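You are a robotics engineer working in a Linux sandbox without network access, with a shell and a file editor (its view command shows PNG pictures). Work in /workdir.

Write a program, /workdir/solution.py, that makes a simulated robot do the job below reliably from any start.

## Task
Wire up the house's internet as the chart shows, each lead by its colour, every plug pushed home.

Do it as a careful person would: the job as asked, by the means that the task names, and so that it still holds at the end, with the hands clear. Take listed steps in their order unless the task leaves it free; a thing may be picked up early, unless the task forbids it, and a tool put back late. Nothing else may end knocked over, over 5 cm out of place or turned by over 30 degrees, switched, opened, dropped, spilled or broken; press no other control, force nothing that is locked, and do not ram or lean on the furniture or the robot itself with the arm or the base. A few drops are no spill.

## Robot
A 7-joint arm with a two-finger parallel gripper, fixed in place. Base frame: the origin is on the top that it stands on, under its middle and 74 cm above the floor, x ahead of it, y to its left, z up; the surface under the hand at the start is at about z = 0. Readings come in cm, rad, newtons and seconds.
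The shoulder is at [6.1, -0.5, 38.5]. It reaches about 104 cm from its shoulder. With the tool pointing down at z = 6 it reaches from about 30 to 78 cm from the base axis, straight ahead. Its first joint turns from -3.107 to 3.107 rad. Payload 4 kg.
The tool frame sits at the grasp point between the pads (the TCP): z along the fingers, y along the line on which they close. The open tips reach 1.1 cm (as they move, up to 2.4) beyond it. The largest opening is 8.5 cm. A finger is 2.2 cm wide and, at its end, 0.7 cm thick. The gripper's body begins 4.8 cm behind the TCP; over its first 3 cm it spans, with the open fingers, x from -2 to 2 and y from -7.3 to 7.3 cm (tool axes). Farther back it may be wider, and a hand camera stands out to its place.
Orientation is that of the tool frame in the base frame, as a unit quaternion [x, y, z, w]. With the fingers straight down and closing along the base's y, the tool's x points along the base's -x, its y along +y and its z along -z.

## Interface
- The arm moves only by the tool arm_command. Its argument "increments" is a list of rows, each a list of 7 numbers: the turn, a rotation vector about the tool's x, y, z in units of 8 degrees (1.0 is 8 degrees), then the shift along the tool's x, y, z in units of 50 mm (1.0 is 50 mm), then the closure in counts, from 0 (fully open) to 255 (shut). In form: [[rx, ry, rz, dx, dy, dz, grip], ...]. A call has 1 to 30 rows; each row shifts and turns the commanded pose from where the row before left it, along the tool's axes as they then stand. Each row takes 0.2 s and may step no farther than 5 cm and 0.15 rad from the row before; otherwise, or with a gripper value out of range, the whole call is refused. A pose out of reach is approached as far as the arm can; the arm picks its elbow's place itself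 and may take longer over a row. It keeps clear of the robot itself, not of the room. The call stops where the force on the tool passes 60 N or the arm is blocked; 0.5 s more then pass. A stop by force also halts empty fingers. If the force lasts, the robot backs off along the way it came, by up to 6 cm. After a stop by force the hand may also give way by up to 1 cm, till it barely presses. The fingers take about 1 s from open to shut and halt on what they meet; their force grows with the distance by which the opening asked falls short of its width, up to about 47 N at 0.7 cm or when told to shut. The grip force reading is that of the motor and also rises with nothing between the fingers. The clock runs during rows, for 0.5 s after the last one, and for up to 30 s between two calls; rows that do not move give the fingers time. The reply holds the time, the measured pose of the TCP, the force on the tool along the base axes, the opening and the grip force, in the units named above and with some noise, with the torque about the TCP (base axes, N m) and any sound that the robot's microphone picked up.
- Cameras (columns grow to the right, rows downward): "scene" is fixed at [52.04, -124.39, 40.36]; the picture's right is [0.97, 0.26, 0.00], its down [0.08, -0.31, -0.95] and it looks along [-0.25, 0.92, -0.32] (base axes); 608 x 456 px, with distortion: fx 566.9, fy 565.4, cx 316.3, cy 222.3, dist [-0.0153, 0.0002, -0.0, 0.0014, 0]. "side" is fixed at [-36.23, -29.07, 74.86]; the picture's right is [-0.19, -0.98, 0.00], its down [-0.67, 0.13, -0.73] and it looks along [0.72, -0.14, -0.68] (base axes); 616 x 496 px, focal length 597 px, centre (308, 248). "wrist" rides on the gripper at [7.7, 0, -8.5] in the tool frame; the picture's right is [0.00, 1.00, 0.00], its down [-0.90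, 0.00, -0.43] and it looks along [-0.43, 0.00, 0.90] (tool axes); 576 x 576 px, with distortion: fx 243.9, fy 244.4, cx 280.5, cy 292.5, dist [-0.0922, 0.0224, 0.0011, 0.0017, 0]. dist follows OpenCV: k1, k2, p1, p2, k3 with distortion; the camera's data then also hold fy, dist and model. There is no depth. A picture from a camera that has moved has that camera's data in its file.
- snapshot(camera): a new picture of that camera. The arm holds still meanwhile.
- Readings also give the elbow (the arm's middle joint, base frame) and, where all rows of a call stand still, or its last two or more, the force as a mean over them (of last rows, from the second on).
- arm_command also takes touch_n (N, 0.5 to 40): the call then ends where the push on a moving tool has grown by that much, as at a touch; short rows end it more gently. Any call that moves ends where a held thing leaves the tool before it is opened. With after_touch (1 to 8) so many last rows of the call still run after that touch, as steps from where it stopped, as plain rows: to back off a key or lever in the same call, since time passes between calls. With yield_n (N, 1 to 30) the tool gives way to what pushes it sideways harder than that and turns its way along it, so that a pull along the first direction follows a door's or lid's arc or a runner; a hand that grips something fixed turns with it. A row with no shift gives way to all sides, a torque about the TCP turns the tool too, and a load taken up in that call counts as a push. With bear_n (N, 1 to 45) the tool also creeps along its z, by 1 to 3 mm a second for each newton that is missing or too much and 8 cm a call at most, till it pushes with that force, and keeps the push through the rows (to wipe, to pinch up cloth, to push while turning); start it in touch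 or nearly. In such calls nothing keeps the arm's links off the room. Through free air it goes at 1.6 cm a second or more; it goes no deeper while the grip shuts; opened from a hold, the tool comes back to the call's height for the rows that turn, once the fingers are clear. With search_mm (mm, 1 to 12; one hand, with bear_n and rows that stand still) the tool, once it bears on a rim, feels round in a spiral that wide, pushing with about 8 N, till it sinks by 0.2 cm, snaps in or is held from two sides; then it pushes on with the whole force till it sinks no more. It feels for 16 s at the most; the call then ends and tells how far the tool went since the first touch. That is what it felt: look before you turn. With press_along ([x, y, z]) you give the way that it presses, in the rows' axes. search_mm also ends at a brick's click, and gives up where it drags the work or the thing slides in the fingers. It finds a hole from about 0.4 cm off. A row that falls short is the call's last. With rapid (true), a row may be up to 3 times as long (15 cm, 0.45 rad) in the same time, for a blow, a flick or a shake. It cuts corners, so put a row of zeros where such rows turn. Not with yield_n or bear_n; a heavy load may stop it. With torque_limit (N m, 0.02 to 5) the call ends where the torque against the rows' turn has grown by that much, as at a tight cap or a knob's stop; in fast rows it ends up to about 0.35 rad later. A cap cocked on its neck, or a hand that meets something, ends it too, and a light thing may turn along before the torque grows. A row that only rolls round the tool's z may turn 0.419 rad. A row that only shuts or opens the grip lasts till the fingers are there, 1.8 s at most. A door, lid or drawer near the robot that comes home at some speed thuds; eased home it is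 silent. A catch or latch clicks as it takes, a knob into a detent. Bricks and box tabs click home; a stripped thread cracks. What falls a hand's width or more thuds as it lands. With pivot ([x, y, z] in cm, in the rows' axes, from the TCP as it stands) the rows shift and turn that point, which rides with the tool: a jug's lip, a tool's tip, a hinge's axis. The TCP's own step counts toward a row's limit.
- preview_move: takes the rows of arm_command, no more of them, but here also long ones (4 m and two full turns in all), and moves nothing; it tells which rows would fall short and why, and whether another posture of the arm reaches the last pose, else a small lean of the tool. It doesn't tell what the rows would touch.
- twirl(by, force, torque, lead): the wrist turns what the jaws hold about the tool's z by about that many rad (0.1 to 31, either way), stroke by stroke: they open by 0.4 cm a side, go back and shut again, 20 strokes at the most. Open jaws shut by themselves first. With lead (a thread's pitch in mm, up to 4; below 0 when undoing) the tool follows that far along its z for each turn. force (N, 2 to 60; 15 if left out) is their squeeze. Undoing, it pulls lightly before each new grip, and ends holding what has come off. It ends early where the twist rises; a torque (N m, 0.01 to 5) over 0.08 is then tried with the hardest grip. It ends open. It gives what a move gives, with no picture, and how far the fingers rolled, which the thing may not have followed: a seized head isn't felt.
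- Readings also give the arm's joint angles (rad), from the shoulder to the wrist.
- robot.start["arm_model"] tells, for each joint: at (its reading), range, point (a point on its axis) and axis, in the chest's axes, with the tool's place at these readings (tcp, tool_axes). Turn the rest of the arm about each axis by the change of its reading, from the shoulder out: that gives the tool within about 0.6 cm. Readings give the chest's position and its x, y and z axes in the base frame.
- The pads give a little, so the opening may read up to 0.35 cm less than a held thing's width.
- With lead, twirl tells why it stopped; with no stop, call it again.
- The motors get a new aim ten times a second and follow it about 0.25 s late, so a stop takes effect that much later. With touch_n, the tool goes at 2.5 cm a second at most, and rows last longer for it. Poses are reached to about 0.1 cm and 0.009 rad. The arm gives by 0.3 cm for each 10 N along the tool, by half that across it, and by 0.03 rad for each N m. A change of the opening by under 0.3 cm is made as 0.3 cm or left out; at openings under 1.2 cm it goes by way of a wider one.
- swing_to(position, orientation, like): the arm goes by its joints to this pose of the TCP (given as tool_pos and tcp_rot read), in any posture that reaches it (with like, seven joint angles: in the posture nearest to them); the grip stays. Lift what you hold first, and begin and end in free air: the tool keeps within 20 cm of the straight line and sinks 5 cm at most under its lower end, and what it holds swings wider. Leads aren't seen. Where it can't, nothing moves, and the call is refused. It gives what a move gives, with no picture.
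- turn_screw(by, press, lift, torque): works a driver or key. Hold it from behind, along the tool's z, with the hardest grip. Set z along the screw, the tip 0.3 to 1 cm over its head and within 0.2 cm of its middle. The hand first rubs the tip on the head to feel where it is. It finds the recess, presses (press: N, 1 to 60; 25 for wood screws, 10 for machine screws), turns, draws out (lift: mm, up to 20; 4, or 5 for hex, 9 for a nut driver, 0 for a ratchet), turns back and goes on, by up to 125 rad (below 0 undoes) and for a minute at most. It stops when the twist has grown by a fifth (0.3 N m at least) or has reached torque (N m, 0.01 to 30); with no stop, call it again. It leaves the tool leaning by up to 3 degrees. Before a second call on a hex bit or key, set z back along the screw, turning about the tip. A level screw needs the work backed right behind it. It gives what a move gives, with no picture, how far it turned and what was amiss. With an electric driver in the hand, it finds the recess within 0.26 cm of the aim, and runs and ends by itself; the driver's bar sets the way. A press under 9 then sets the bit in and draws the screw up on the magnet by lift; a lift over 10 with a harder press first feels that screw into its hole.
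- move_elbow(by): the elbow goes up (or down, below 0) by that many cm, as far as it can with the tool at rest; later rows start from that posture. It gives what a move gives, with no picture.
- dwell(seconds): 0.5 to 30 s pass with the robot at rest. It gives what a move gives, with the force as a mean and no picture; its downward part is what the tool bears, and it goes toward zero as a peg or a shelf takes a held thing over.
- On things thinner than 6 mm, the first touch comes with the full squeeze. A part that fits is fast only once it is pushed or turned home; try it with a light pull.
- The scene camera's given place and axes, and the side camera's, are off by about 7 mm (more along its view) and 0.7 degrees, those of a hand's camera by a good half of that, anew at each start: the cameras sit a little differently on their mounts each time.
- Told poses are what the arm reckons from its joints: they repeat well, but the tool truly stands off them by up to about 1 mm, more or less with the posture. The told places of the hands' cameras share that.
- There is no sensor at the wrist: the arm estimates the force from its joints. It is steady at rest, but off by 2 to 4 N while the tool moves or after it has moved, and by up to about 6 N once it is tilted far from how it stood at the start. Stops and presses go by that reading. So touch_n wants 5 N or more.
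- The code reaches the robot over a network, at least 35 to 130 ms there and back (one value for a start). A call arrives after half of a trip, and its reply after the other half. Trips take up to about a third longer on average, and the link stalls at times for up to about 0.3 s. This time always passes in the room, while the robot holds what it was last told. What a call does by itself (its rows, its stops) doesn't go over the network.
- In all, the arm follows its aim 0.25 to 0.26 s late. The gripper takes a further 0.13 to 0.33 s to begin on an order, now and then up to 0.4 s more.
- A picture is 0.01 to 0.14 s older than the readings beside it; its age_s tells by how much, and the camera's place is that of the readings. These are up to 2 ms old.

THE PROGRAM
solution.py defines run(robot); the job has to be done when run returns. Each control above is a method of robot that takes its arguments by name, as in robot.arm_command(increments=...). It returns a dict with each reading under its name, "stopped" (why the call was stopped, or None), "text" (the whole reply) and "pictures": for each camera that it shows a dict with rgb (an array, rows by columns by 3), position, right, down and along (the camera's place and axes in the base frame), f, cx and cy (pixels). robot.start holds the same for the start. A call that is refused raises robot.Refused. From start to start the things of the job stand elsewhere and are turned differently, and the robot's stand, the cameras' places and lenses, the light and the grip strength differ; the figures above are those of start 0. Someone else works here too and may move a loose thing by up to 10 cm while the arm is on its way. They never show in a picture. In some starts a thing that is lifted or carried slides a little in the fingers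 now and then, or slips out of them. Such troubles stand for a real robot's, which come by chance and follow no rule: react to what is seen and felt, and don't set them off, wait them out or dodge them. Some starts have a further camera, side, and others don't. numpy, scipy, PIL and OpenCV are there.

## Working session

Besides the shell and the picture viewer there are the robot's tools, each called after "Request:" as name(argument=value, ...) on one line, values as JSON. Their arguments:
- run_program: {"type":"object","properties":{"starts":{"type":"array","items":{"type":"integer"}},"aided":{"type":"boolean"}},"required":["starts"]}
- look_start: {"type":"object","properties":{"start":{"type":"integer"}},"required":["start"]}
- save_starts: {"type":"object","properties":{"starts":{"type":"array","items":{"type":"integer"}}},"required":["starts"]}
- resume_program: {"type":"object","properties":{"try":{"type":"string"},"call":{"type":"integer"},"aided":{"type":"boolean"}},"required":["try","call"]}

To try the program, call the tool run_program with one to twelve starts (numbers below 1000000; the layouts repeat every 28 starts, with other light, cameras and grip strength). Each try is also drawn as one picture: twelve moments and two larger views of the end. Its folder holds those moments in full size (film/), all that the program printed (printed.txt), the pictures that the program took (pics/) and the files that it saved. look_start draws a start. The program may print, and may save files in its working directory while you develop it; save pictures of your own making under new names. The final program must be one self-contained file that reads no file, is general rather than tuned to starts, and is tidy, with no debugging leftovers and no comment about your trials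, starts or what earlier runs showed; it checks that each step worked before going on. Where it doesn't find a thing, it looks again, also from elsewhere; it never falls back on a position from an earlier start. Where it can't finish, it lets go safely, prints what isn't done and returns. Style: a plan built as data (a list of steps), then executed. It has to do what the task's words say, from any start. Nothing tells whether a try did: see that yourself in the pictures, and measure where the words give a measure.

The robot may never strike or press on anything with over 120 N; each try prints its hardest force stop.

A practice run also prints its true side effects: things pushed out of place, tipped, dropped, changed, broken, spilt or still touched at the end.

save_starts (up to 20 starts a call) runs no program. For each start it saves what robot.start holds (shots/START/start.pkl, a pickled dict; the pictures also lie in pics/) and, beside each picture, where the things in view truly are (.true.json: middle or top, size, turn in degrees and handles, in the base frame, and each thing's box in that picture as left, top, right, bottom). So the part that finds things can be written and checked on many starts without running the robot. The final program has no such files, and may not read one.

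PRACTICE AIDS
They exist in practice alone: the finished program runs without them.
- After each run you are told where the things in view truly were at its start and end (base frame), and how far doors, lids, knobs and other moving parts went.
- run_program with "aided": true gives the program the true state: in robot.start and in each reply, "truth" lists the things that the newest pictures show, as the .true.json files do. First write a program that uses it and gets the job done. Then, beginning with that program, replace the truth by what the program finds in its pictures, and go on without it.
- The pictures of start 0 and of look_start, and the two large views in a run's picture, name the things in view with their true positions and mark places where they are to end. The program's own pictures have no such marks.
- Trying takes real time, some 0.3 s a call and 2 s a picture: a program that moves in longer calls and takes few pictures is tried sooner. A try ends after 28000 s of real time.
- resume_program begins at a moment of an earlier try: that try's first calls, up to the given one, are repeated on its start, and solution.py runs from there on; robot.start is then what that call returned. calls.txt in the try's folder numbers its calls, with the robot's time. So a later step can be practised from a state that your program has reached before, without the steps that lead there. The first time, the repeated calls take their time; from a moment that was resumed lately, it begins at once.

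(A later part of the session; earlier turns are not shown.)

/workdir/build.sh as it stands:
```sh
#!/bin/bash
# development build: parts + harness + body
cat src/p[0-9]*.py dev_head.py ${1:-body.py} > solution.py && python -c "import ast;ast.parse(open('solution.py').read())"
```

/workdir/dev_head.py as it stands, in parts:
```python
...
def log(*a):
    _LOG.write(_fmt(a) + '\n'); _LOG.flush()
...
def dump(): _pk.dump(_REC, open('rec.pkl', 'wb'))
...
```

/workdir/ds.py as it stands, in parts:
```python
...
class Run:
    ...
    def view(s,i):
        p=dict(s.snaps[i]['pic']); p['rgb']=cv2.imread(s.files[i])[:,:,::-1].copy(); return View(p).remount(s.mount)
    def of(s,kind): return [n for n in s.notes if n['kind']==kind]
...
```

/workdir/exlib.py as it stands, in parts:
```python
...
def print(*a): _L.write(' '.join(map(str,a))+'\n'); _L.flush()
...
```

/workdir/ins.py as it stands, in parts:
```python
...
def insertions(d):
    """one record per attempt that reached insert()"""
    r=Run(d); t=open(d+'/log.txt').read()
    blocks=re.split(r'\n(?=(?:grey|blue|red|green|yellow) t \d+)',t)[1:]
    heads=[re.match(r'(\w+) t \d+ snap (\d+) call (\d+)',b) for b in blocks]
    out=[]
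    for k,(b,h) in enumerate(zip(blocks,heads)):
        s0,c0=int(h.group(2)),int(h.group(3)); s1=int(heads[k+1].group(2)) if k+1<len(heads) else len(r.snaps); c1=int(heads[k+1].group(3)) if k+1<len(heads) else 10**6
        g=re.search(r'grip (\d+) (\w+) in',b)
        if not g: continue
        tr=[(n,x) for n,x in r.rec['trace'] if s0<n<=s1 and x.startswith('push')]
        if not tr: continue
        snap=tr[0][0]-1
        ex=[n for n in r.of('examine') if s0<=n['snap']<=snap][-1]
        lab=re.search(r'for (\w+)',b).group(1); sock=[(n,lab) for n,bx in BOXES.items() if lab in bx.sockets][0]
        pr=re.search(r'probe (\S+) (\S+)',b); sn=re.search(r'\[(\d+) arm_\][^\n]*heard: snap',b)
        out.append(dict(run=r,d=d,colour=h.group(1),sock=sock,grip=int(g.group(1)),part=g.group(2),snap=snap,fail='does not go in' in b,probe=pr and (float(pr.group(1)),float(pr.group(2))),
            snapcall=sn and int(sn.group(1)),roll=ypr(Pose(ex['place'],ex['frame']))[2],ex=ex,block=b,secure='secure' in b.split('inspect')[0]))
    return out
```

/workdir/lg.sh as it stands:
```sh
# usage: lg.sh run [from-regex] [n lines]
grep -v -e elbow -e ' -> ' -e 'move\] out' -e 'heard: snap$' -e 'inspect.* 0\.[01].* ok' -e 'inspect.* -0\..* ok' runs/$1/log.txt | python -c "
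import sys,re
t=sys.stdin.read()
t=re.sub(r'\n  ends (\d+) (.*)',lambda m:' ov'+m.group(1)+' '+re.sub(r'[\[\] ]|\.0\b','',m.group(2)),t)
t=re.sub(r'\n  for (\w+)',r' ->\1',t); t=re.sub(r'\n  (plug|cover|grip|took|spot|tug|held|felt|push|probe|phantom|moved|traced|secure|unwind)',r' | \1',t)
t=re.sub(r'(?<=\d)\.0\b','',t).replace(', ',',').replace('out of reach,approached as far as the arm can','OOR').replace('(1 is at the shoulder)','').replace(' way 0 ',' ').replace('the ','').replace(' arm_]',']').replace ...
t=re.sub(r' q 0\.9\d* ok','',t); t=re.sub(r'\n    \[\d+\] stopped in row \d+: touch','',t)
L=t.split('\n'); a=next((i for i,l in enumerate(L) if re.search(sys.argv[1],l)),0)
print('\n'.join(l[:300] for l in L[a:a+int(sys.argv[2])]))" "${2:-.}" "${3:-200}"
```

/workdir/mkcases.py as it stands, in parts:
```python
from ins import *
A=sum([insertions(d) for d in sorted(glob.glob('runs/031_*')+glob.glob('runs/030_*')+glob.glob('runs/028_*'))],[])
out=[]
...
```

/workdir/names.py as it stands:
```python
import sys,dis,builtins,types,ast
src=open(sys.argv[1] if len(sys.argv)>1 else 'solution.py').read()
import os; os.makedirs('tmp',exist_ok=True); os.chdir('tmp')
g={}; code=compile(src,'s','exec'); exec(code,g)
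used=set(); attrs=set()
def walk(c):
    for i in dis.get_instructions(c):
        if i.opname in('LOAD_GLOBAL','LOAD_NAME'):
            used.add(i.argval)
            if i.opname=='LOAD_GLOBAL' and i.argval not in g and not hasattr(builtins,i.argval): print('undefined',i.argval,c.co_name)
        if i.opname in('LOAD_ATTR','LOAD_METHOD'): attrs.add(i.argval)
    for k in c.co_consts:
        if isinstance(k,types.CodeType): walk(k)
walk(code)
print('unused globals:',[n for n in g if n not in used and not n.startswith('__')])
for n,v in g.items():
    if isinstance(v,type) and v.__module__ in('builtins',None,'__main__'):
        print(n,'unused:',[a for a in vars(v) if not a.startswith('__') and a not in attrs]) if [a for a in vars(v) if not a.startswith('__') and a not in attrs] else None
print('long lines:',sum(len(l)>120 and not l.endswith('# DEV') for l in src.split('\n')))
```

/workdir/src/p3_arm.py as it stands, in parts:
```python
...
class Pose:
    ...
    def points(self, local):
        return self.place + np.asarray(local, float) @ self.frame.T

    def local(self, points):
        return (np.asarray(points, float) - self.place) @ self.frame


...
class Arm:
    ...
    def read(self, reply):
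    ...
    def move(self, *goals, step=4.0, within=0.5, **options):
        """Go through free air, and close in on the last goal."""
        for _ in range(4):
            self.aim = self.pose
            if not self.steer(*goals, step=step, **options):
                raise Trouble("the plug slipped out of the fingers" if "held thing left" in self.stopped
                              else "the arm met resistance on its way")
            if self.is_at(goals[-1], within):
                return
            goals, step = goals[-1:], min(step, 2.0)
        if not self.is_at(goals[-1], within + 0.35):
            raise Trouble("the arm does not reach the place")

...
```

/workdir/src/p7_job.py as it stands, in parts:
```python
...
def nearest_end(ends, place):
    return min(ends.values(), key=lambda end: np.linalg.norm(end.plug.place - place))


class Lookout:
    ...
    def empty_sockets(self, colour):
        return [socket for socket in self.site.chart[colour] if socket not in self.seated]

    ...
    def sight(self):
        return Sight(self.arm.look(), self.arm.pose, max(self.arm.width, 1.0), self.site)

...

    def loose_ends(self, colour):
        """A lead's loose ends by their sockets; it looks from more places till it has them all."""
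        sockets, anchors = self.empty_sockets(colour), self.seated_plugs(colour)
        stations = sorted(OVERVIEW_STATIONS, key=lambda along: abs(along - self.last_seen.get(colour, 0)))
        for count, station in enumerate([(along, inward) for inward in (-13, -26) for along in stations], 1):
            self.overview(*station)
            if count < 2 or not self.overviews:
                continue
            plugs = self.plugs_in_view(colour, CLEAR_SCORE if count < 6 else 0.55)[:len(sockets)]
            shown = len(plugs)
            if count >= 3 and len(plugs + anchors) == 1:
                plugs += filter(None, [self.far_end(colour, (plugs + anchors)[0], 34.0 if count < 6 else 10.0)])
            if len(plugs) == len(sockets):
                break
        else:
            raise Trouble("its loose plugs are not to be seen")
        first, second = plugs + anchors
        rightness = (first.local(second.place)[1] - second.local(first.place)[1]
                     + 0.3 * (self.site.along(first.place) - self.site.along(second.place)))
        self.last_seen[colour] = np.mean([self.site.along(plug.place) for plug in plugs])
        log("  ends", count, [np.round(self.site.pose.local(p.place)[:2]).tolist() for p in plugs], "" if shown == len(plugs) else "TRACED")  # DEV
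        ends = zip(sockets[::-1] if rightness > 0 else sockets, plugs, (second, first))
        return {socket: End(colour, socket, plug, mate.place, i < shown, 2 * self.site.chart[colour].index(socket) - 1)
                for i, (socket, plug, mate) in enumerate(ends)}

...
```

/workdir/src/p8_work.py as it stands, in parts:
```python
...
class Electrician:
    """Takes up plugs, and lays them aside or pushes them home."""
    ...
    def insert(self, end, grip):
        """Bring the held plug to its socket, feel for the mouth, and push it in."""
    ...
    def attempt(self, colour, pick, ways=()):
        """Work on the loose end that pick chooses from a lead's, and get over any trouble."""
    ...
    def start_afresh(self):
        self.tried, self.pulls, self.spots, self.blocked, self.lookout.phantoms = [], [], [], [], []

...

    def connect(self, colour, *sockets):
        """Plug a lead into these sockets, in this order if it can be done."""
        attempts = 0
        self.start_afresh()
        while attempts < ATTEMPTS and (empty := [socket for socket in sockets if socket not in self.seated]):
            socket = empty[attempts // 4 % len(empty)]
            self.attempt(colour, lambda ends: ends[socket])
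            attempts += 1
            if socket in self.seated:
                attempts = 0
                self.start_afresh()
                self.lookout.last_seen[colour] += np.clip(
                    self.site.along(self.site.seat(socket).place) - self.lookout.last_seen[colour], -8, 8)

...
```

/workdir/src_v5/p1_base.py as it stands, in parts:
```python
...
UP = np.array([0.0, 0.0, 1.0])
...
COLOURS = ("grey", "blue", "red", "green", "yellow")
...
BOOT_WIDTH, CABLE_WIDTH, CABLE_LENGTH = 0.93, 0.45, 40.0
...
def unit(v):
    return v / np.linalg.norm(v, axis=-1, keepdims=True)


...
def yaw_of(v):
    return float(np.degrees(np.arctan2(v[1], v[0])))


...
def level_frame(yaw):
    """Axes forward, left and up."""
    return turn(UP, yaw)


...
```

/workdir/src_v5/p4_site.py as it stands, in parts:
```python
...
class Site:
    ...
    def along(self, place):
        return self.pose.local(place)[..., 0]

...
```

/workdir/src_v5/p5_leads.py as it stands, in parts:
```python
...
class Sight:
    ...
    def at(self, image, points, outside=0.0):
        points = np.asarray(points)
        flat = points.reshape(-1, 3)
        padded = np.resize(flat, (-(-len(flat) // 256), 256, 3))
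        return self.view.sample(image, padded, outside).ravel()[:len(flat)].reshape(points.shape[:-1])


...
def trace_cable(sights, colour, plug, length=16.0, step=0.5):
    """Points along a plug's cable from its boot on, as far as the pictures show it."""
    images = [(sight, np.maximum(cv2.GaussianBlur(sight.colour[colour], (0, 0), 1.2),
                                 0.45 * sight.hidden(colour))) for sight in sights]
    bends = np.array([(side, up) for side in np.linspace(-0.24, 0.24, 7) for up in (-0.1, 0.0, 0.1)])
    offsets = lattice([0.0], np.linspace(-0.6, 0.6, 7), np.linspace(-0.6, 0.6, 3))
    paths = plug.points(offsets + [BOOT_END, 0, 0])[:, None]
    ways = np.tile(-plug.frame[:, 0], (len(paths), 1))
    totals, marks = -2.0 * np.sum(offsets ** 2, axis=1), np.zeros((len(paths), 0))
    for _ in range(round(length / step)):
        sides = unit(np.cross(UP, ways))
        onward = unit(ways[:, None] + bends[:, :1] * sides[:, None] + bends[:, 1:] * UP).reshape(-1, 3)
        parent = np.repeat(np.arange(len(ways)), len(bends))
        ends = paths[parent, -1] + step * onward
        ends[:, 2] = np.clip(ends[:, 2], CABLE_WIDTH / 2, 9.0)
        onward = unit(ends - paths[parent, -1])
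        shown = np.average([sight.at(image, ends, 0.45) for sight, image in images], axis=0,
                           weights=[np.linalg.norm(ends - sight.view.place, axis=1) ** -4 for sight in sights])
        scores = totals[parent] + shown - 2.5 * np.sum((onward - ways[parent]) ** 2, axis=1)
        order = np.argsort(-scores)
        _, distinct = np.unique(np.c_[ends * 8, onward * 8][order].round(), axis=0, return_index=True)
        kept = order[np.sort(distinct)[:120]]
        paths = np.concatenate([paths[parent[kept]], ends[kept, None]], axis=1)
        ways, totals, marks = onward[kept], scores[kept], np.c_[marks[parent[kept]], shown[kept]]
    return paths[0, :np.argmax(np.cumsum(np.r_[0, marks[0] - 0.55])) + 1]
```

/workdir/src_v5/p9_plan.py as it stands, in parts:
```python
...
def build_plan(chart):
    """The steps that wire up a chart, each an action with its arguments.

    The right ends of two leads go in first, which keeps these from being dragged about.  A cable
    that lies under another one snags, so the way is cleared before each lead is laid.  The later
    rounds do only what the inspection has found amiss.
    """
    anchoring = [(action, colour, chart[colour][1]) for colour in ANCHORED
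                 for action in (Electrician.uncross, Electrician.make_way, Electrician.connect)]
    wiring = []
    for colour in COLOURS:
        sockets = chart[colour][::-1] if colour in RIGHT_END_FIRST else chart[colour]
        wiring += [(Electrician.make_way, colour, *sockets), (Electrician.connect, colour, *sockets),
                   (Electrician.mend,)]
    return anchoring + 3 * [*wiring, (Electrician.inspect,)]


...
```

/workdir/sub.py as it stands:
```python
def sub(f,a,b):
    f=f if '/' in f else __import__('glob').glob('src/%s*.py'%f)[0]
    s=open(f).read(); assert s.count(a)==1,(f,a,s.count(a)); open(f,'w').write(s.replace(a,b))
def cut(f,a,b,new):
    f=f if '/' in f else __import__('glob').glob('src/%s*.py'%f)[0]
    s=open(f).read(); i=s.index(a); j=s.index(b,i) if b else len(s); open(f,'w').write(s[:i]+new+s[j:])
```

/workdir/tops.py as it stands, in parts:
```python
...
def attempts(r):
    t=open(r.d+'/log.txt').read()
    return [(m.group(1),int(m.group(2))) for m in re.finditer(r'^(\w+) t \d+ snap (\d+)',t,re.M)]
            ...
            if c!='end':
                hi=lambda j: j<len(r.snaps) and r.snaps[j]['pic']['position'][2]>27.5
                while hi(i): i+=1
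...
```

View /workdir/tmp/a.png

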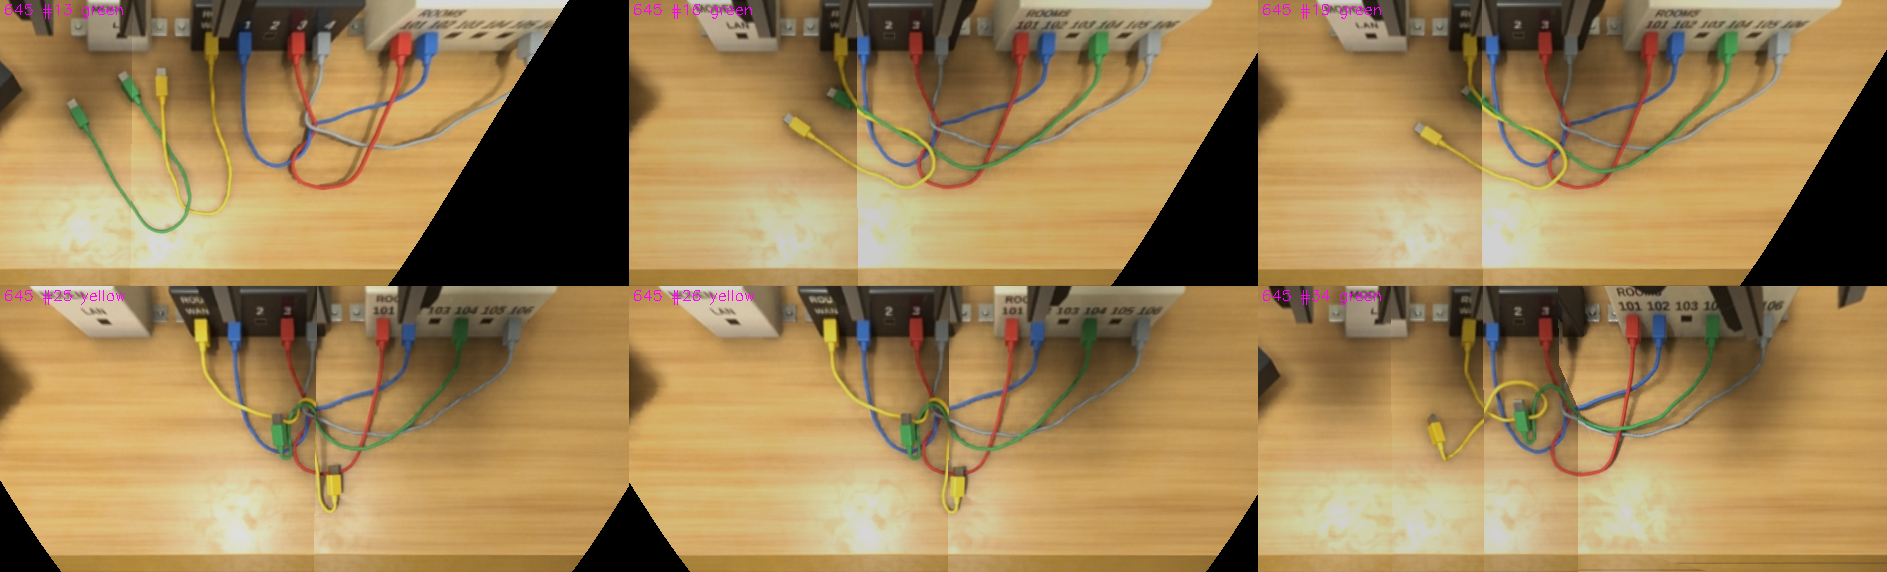

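```bash
cd /workdir && cat > /tmp/e7.py <<'E'
import sys; sys.path.insert(0,'.')
from tops import *
def covering(sights,colour,cable):
    fine=np.concatenate([np.linspace(a,b,5,endpoint=False) for a,b in zip(cable,cable[1:])])
    side=np.repeat(unit(np.cross(UP,np.diff(cable,axis=0))),5,axis=0)
    band=fine[:,None]+side[:,None]*np.linspace(-0.4,0.4,7)[:,None]
    w=np.array([np.linalg.norm(fine-s.view.place,axis=1)**-4*(1-s.at(s.fingers,fine,1.0)) for s in sights])+1e-15
    own=np.average([s.at(s.colour[colour],band).max(axis=1) for s in sights],axis=0,weights=w)
    out={}
    for name in COLOURS:
        if name==colour: continue
        oth=np.average([s.at(s.colour[name],band)[:,2:5].mean(axis=1) for s in sights],axis=0,weights=w)
        m=(oth-own); 
        if m.max()>0.15: out[name]=(round(float(m.max()),2),round(m.argmax()/10))
    return out
res=[]
for d in sorted(glob.glob('runs/040_*')+glob.glob('runs/031_*')+glob.glob('runs/030_*')+glob.glob('runs/028_*')):
    r=Run(d); t=open(d+'/log.txt').read()
    blocks=re.split(r'\n(?=(?:grey|blue|red|green|yellow) t \d+)',t)[1:]; A=attempts(r); done=set()
    r.sight(12)
    for k,((c,i),b) in enumerate(zip(A,blocks)):
        if c in done or 'ASIDE' in b.split('\n')[0] or c not in('green','red','grey'): continue
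        ex=[n for n in r.of('examine') if n['snap']>=i and (k+1==len(A) or n['snap']<A[k+1][1])]
        if not ex: continue
        done.add(c)
        hi=lambda j: j<len(r.snaps) and r.snaps[j]['pic']['position'][2]>27.5
        while hi(i): i+=1
        idx=[]
        while i>0 and hi(i-1): i-=1; idx.append(i)
        S=[r.sight(j) for j in idx[:6]]
        if not S: continue
        cable=trace_cable(S,c,Pose(ex[0]['place'],ex[0]['frame']),CABLE_LENGTH-2)
        cov=covering(S,c,cable) if len(cable)>3 else None
        n=sum(1 for (c2,_),b2 in list(zip(A,blocks))[k:] if c2==c)
        tr=sum(b2.count('resistance') for (c2,_),b2 in list(zip(A,blocks))[k:] if c2==c); tg=sum(b2.count('  tug') for (c2,_),b2 in list(zip(A,blocks))[k:] if c2==c)
        res.append((d[5:],k,c,len(cable)/2,cov,n,tr,tg))
pickle.dump(res,open('/tmp/cov.pkl','wb'))
for x in res:
    if x[4] or x[6] or x[7]: print(*x)
for c in('green','red','grey'):
    for f in (0,1):
        X=[x for x in res if x[2]==c and bool(x[4])==f]
        if X: print(c,f,len(X),np.mean([x[5] for x in X]).round(1),np.mean([x[6]+x[7]>0 for x in X]).round(2))
E
timeout 570 python /tmp/e7.py
```

```text
028_start26 4 grey 38.5 {'blue': (0.94, 9)} 3 0 0
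028_start30 7 red 38.5 {'grey': (0.94, 1), 'blue': (0.92, 4)} 2 0 0
028_start34 4 grey 38.5 {} 6 2 1
028_start34 11 red 10.0 {} 3 1 0
028_start35 6 grey 38.5 {'blue': (0.94, 3)} 3 0 0
028_start39 5 grey 35.5 {'blue': (0.99, 2)} 12 0 3
028_start40 5 grey 26.5 {'blue': (0.89, 11)} 2 0 0
028_start40 9 red 38.5 {} 3 1 1
028_start41 5 grey 38.5 {'blue': (0.91, 9)} 2 0 0
028_start43 4 grey 38.5 {'blue': (0.92, 7)} 2 0 0
028_start48 3 grey 38.5 {'blue': (0.9, 6)} 3 0 0
028_start49 3 grey 38.5 {'blue': (0.96, 10)} 2 0 0
028_start51 7 grey 38.5 {'yellow': (0.98, 27)} 3 0 0
028_start53 5 grey 13.5 {} 3 1 0
030_start560 5 grey 38.5 {'blue': (0.92, 8)} 2 0 0
030_start561 4 grey 38.5 {'blue': (0.94, 9), 'red': (0.97, 14)} 2 0 0
030_start561 10 green 38.5 {'yellow': (0.98, 5)} 6 2 1
030_start563 6 grey 38.5 {'blue': (0.99, 3)} 19 2 3
030_start563 14 green 38.5 {'yellow': (0.99, 14)} 3 0 0
030_start564 10 green 38.5 {'yellow': (0.97, 9)} 3 0 0
030_start565 6 grey 38.5 {'blue': (0.96, 7), 'yellow': (0.97, 24)} 3 0 0
030_start568 5 grey 38.5 {'blue': (0.88, 28)} 2 0 0
030_start569 6 grey 31.5 {'blue': (0.96, 4)} 3 0 0
030_start569 12 green 38.5 {'yellow': (0.91, 0)} 4 0 0
030_start570 5 grey 38.5 {'blue': (0.96, 4), 'yellow': (0.94, 29)} 5 0 1
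030_start574 13 green 38.5 {'yellow': (0.97, 14)} 3 0 0
030_start576 4 grey 38.5 {'blue': (1.0, 12), 'red': (1.0, 16)} 2 0 0
030_start576 7 red 38.5 {'blue': (0.95, 2)} 2 0 0
030_start579 6 grey 38.5 {'blue': (0.98, 15)} 2 0 0
030_start579 13 green 38.5 {'yellow': (0.95, 15)} 4 0 0
030_start587 5 grey 38.5 {'blue': (0.96, 4)} 4 0 0
030_start587 14 green 38.5 {'grey': (0.53, 0)} 3 0 0
031_start563 5 grey 38.5 {'blue': (0.99, 4)} 2 0 0
031_start563 12 green 38.5 {'yellow': (0.99, 14)} 3 0 0
031_start591 5 grey 38.0 {'blue': (0.98, 4)} 3 0 0
031_start591 9 red 38.5 {} 4 0 1
031_start591 13 green 38.5 {'yellow': (0.98, 14)} 3 0 0
031_start605 5 grey 38.5 {'blue': (0.92, 12)} 2 0 0
031_start607 5 grey 38.5 {'blue': (0.98, 16)} 34 0 4
031_start607 26 green 38.5 {'yellow': (0.95, 15)} 5 0 0
031_start610 4 grey 38.5 {'blue': (0.92, 7)} 2 0 0
031_start612 4 grey 38.5 {'blue': (0.87, 6)} 2 0 0
031_start613 5 grey 38.5 {'blue': (0.99, 19)} 7 0 0
031_start614 3 grey 38.5 {'blue': (0.89, 10)} 2 0 0
031_start614 6 red 38.5 {} 3 0 1
031_start619 5 grey 38.5 {'blue': (0.93, 2)} 4 0 0
031_start620 6 grey 32.5 {'yellow': (0.8, 22)} 2 0 0
031_start620 9 red 38.5 {} 3 1 0
031_start620 12 green 38.5 {'yellow': (0.97, 9)} 3 0 0
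031_start621 5 grey 38.5 {'blue': (0.95, 8), 'yellow': (0.96, 24)} 2 0 0
031_start621 8 red 38.5 {} 3 0 1
040_start607 6 grey 38.5 {'blue': (0.98, 16)} 3 0 0
040_start607 12 green 38.5 {'yellow': (0.97, 15)} 3 0 0
040_start645 4 grey 38.5 {'blue': (0.92, 10), 'red': (0.96, 13)} 4 0 0
040_start645 9 red 38.5 {'grey': (0.92, 2), 'blue': (0.89, 6)} 2 0 0
040_start645 11 green 38.5 {'yellow': (0.97, 5)} 28 9 7
040_start647 5 grey 38.5 {'blue': (0.98, 2)} 4 0 0
040_start647 10 red 38.5 {} 3 0 1
040_start647 13 green 38.5 {'yellow': (0.98, 14)} 3 0 0
040_start648 14 green 38.5 {'yellow': (0.93, 10)} 4 0 0
040_start652 4 grey 38.5 {'blue': (0.9, 27)} 2 0 0
040_start652 7 red 38.5 {} 4 0 1
040_start654 5 grey 38.5 {'blue': (0.95, 4), 'yellow': (0.93, 29)} 4 0 1
040_start654 11 red 38.5 {} 3 0 1
040_start657 4 grey 38.5 {'blue': (0.9, 9)} 2 0 0
040_start657 7 red 38.5 {} 3 1 1
040_start663 7 grey 38.5 {'blue': (0.95, 16)} 2 0 0
040_start663 12 green 38.5 {'yellow': (0.91, 15)} 3 0 0
040_start667 6 grey 38.5 {'yellow': (0.94, 27)} 3 0 0
040_start669 4 grey 38.5 {'blue': (1.0, 32)} 2 0 0
green 0 32 2.8 0.0
green 1 16 5.1 0.12
red 0 45 2.9 0.22
red 1 3 2.0 0.0
grey 0 9 3.0 0.22
grey 1 39 4.2 0.13
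```

```bash
cd /workdir && python tops.py "[('040_start645',[0,1,2,3,11]),('030_start561',[10,11,12,13])]" 3 0.14 2>&1 | tail -3; ./lg.sh 040_start645 'yellow t' 5 | cut -c1-200;  ./lg.sh 030_start561 'green t' 9 | cut -c1-200
```

```text
  out=np.clip(out*(200/np.percentile(out,85)),0,255).astype(np.uint8)
/workdir/tops.py:10: RuntimeWarning: invalid value encountered in cast
  out=np.clip(out*(200/np.percentile(out,85)),0,255).astype(np.uint8)
yellow t 52 snap 17 call 44  ov2 -14,-7,-5,-4 ->WAN | plug [-5.3,-4,0.7] [5,0,-0] | grip 0 body in cost 0   ov2 25,-10,17,-10
blue t 99 snap 24 call 83  ov2 25,-10,17,-10 ->102 | plug [25.3,-9.7,0.8] [9,5,-1] | grip 0 body in cost 0  
blue t 153 snap 33 call 132 ASIDE ov2 14,-5 ->1 | plug [13.9,-5.2,0.7] [2,1,-4] q 0.88 ok | grip 35 body SHIFT cost 1.63   | spot [8,-15] 0 c 0.76
red t 195 snap 41 call 169 ASIDE ov2 33,-9,39,-14 ->3 | plug [32.6,-8.6,0.9] [-39,5,1] q 0.91 TRUE d=[0.07,-0.04,-0.23] yaw+0 tilt90 | grip 2 body SHIFT cost 1.91   | spot [26.6,-19.5] -25 c 1.82
grey t 240 snap 49 call 205  ov2 12,-9,3,-9 ->106 | plug [12.1,-9.5,0.7] [-2,-1,1] q 0.82 ok | grip 20 boot in cost 1.16  
green t 518 snap 95 call 436  ov2 -18,-5,-25,-9 ->104 | plug [-17.8,-5.7,0.8] [29,1,-8] | grip 8 body in cost 0.1  
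green t 580 snap 101 call 472  ov2 -6,-5 ->2 | plug [-6.4,-5.3,1.2] [53,15,-11] q 0.89 ok | cover 2.89 | grip 13 body in cost 7.28 way 1.5 slide [-6.8 -1.8] 
  TROUBLE arm met resistance on its way [-6.7,-5.9,4]
green t 615 snap 107 call 502  | unwind [-1.44,0.97,-0.78,1.81,0.63,0.89,-1.06] ov2 -6,-6 ->2 | plug [-5.8,-6.1,1.1] [52,15,-5] q 0.89 ok | cover 1.85 | grip 19 boot in cost 7.13 way 1.28 slide [-4.8 
  TROUBLE fingers closed on nothing [-3.7,-7,3.9]
green t 651 snap 113 call 533  ov2 -5,-6 ->2 | plug [-5.2,-6.2,1.1] [52,13,-7] | cover 1.19 | grip [-15.1,-1.1] cable SHIFT cost 5.38 way 0.69   | took 0.19
  TROUBLE fingers closed on nothing [7.5,-14.7,2.9]
green t 679 snap 118 call 559  ov2 -5,-6 ->2 | plug [-5.1,-6.4,1.1] [50,14,-10] | cover 1.32 | grip [-14.9,-1.9] cable SHIFT cost 3.4 way 0.13   | took 0.26 | tug [-4,-13] to [-1,-13] c 1.76
  TROUBLE arm met resistance on its way [6.9,-19.6,4.8]
```

View /workdir/tmp/a.png

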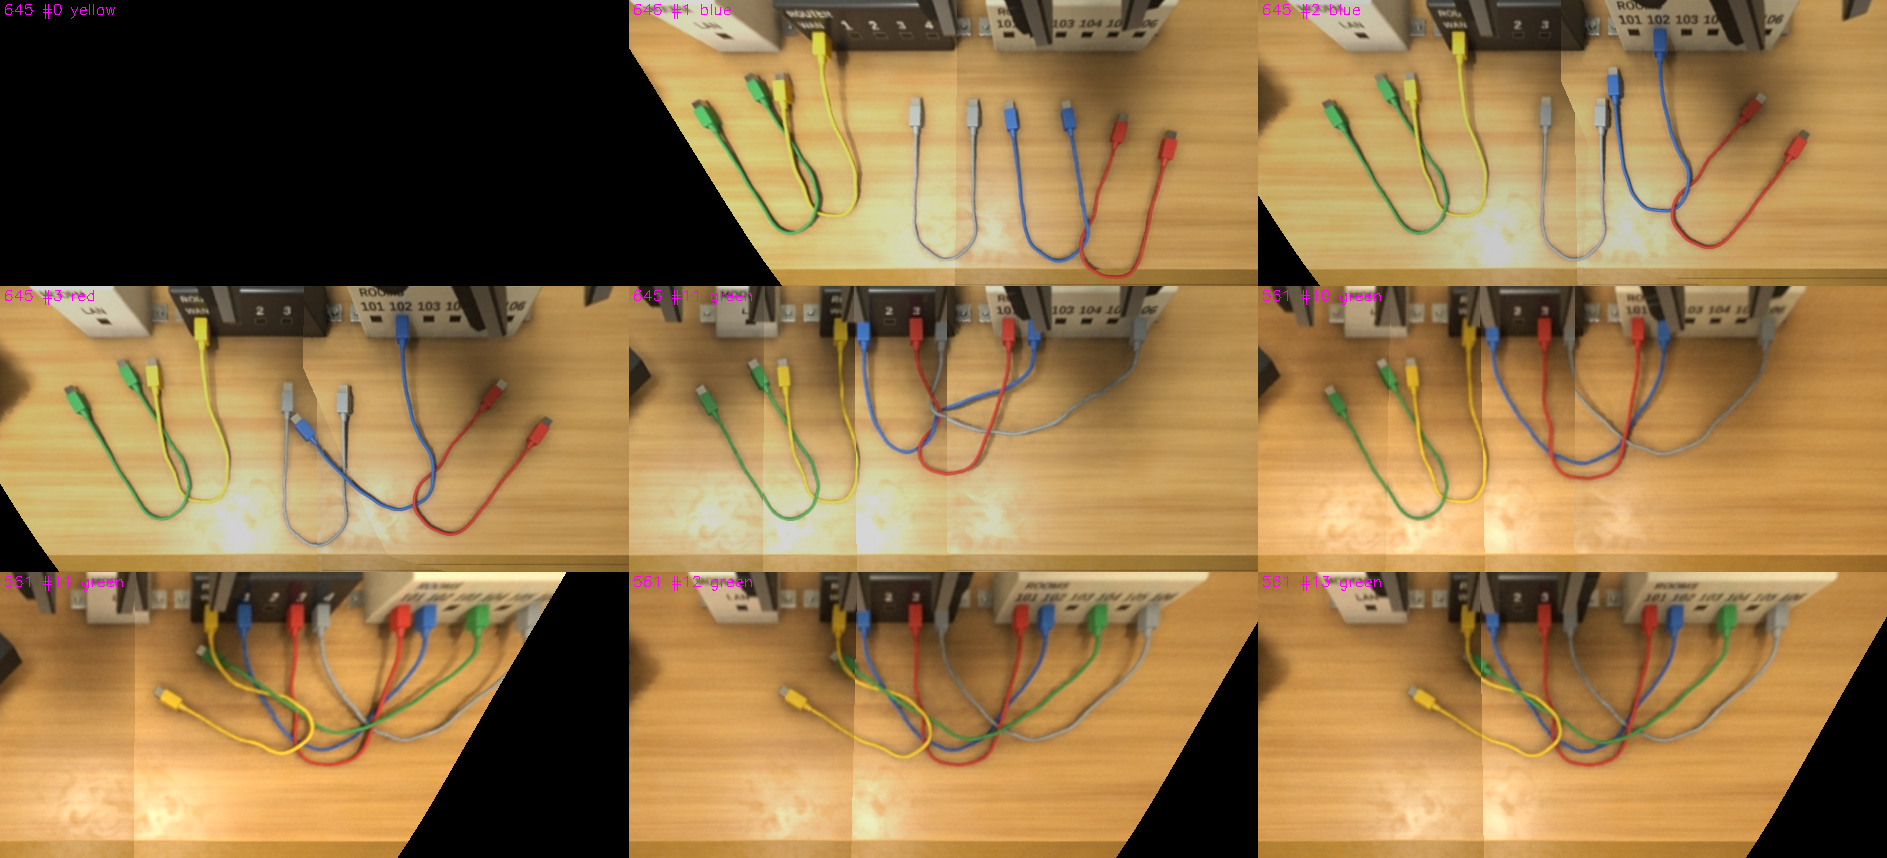

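```bash
cd /workdir && rm -rf src_v6 && cp -r src src_v6 && cat > /tmp/e8.py <<'E'
import sys; sys.path.insert(0,'.')
from sub import *
sub('p5','''    return paths[0, :np.argmax(np.cumsum(np.r_[0, marks[0] - 0.55])) + 1]
''','''    return paths[0, :np.argmax(np.cumsum(np.r_[0, marks[0] - 0.55])) + 1]


def crossings(sights, colour, plug, length):
    """The leads that lie across the cable behind a plug, each with the place where it first does."""
    cable = trace_cable(sights, colour, plug, length)
    if len(cable) < 3:
        return {}
    line = np.linspace(cable[:-1], cable[1:], 5, endpoint=False, axis=1).reshape(-1, 3)
    sides = np.repeat(unit(np.cross(UP, np.diff(cable, axis=0))), 5, axis=0)
    band = line[:, None] + sides[:, None] * np.linspace(-0.4, 0.4, 7)[:, None]
    weights = [np.linalg.norm(line - sight.view.place, axis=1) ** -4 * (1.001 - sight.at(sight.fingers, line, 1.0))
               for sight in sights]
    shown = {name: np.average([sight.at(sight.colour[name], band).max(axis=1) for sight in sights], 0, weights)
             for name in COLOURS}
    covered = {name: shown[name] - shown[colour] > 0.5 for name in COLOURS}
    return {name: line[along.argmax()] for name, along in covered.items() if along.any()}
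''')
sub('p7','''    def loose_ends(self, colour):''','''    def hook_on(self, end):
        """A loose end that is wound round a lead just behind this plug, and where it passes under; or None."""
        for colour, over in crossings(list(self.overviews.values()), end.colour, end.plug, 10.0).items():
            if self.empty_sockets(colour):
                other = nearest_end(self.loose_ends(colour), over)
                under = crossings(list(self.overviews.values()), colour, other.plug, 26.0).get(end.colour)
                log("  hook?", colour, np.linalg.norm(other.plug.place - over), under is not None and np.linalg.norm(other.plug.place - under))  # DEV
                if under is not None and (np.linalg.norm(other.plug.place - over)
                                          < min(12.0, np.linalg.norm(other.plug.place - under))):
                    return other, under
        return None

    def loose_ends(self, colour):''')
sub('p8','''    def connect(self, colour, *sockets):''','''    def unhook(self, colour, *sockets):
        """If another loose end is wound round a lead that is still free, lift it back over the lead's plug."""
        self.start_afresh()
        for _ in range(3):
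            if len(self.lookout.empty_sockets(colour)) < 2:
                return
            end = self.lookout.loose_ends(colour)[sockets[0]]
            hook = self.lookout.hook_on(end)
            if not hook:
                return
            other, under = hook
            line = Pose(under, level_frame(yaw_of(end.plug.place - under)))
            side = 50 * np.sign(line.local(other.plug.place)[1])
            wrong_side = line.points([(50, 0, 0), (-50, 0, 0), (-50, side, 0), (50, side, 0)])
            self.attempt(other.colour, lambda ends: nearest_end(ends, other.plug.place),
                         [np.float32(self.site.pose.local(wrong_side)[:, :2])])

    def connect(self, colour, *sockets):''')
sub('p9','''        wiring += [(Electrician.make_way, colour, *sockets), (Electrician.connect, colour, *sockets),
                   (Electrician.mend,)]
''','''        wiring += [(action, colour, *sockets)
                   for action in (Electrician.unhook, Electrician.make_way, Electrician.connect)]
        wiring.append((Electrician.mend,))
''')
E
python /tmp/e8.py && cat > /tmp/e9.py <<'E'
import sys; sys.path.insert(0,'.')
from tops import *
class L(Lookout):
    def overview(s,*a): pass
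log0=log; out=[]
def log(*a):
    if 'hook' in a[0]: out.append(' '.join(str(np.round(x,1)) if isinstance(x,float) else str(x) for x in a[1:]))
chart={'yellow':[('modem','LAN'),('router','WAN')],'blue':[('router','1'),('rooms','102')],'green':[('router','2'),('rooms','104')],'red':[('router','3'),('rooms','101')],'grey':[('router','4'),('rooms','106')]}
for d,k,c,_,cov,n,tr,tg in pickle.load(open('/tmp/cov.pkl','rb')):
    if not cov or min(v[1] for v in cov.values())>11: continue
    r=Run('runs/'+d); A=attempts(r); i=A[k][1]; r.sight(12); r.site.chart=chart
    hi=lambda j: j<len(r.snaps) and r.snaps[j]['pic']['position'][2]>27.5
    while hi(i): i+=1
    idx=[]
    while i>0 and hi(i-1): i-=1; idx.append(i)
    lo=L(None,r.site); lo.overviews={j:r.sight(j) for j in idx[:6]}
    lo.seated.update({chart['yellow'][1]:'yellow',chart['blue'][1]:'blue'})
    for name in COLOURS[:COLOURS.index(c)]: lo.seated.update({s:name for s in chart[name]})
    out.clear()
    try: h=lo.hook_on(lo.loose_ends(c)[chart[c][c!='red']])
    except Trouble as t: h=str(t)
    print(d[4:],c,out,h if not isinstance(h,tuple) else ('HOOK',r.site.pose.local(h[1]).round()))
E
timeout 570 python /tmp/e9.py
```

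```text
  ends 2 [[4.0, -8.0], [12.0, -6.0]] 
start26 grey [] None
  ends 2 [[25.0, -21.0], [20.0, -14.0]] 
start30 red [] None
  ends 2 [[8.0, -12.0], [0.0, -10.0]] 
  ends 2 [[3.0, -13.0]] 
  hook? blue 5.62 False
start35 grey [] None
  ends 2 [[6.0, -26.0], [9.0, -24.0]] 
start39 grey [] None
  ends 2 [[9.0, -5.0], [1.0, -5.0]] 
start40 grey [] None
  ends 2 [[10.0, -4.0], [2.0, -4.0]] 
start41 grey [] None
  ends 2 [[9.0, -9.0], [1.0, -9.0]] 
  ends 2 [[4.0, -14.0]] 
  hook? blue 7.6 False
start43 grey [] None
  ends 2 [[10.0, -8.0], [2.0, -8.0]] 
  ends 2 [[6.0, -11.0]] 
  hook? blue 6.51 False
start48 grey [] None
  ends 2 [[2.0, -5.0], [10.0, -6.0]] 
start49 grey [] None
  ends 2 [[10.0, -5.0], [2.0, -4.0]] 
start560 grey [] None
  ends 2 [[12.0, -9.0], [4.0, -9.0]] 
start561 grey [] None
  ends 2 [[-18.0, -5.0], [-25.0, -9.0]] 
  ends 2 [[-15.0, -6.0]] 
  hook? yellow 5.92 17.3
start561 green [] ('HOOK', array([-10., -22.,   0.]))
  ends 2 [[10.0, -11.0], [2.0, -8.0]] 
  ends 2 [[4.0, -12.0]] 
  hook? blue 6.25 False
start563 grey [] None
  ends 2 [[-15.0, -8.0], [-23.0, -9.0]] 
start564 green [] None
  ends 2 [[9.0, -6.0], [1.0, -5.0]] 
  ends 2 [[3.0, -11.0]] 
  hook? blue 6.99 False
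start565 grey [] None
  ends 2 [[10.0, -11.0], [3.0, -7.0]] 
  ends 2 [[4.0, -13.0]] 
  hook? blue 5.51 False
start569 grey [] None
  ends 2 [[-20.0, -12.0], [-4.0, -19.0]] 
start569 green [] None
  ends 2 [[10.0, -7.0], [2.0, -5.0]] 
  ends 2 [[5.0, -10.0]] 
  hook? blue 4.87 False
start570 grey [] None
  ends 2 [[28.0, -18.0], [13.0, -12.0]] 
start576 red [] None
  ends 2 [[8.0, -11.0], [1.0, -9.0]] 
  ends 2 [[3.0, -12.0]] 
  hook? blue 6.11 False
start587 grey [] None
  ends 2 [[-16.0, -16.0], [-7.0, -25.0]] 
start587 green [] None
  ends 2 [[10.0, -11.0], [2.0, -8.0]] 
  ends 2 [[4.0, -12.0]] 
  hook? blue 5.81 False
start563 grey [] None
  ends 2 [[10.0, -11.0], [3.0, -7.0]] 
  ends 2 [[3.0, -12.0]] 
  hook? blue 6.36 False
start591 grey [] None
  ends 2 [[12.0, -7.0], [4.0, -5.0]] 
  ends 2 [[6.0, -10.0]] 
  hook? blue 7.67 False
start610 grey [] None
  ends 2 [[10.0, -9.0], [2.0, -9.0]] 
  ends 2 [[5.0, -11.0]] 
  hook? blue 8.04 False
start612 grey [] None
  ends 2 [[4.0, -8.0], [12.0, -6.0]] 
start614 grey [] None
  ends 2 [[10.0, -11.0], [3.0, -8.0]] 
  ends 2 [[4.0, -10.0]] 
  hook? blue 6.24 False
start619 grey [] None
  ends 2 [[-15.0, -8.0], [-23.0, -9.0]] 
start620 green [] None
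  ends 2 [[9.0, -6.0], [1.0, -5.0]] 
start621 grey [] None
  ends 2 [[12.0, -9.0], [3.0, -9.0]] 
start645 grey [] None
  ends 2 [[26.0, -22.0], [23.0, -14.0]] 
start645 red [] None
  ends 2 [[-25.0, -9.0], [-18.0, -6.0]] 
  ends 2 [[-14.0, -6.0]] 
  hook? yellow 6.02 17.16
start645 green [] ('HOOK', array([-10., -23.,   0.]))
  ends 2 [[10.0, -11.0], [3.0, -8.0]] 
  ends 2 [[4.0, -10.0]] 
  hook? blue 6.39 False
start647 grey [] None
  ends 2 [[-15.0, -8.0], [-23.0, -9.0]] 
start648 green [] None
  ends 2 [[10.0, -7.0], [3.0, -5.0]] 
  ends 2 [[5.0, -10.0]] 
  hook? blue 5.05 False
start654 grey [] None
  ends 2 [[10.0, -4.0], [2.0, -4.0]] 
start657 grey [] None
```

```bash
cd /workdir && ./build.sh && python names.py
```

```text
unused globals: ['run', '_tm']
long lines: 7
```

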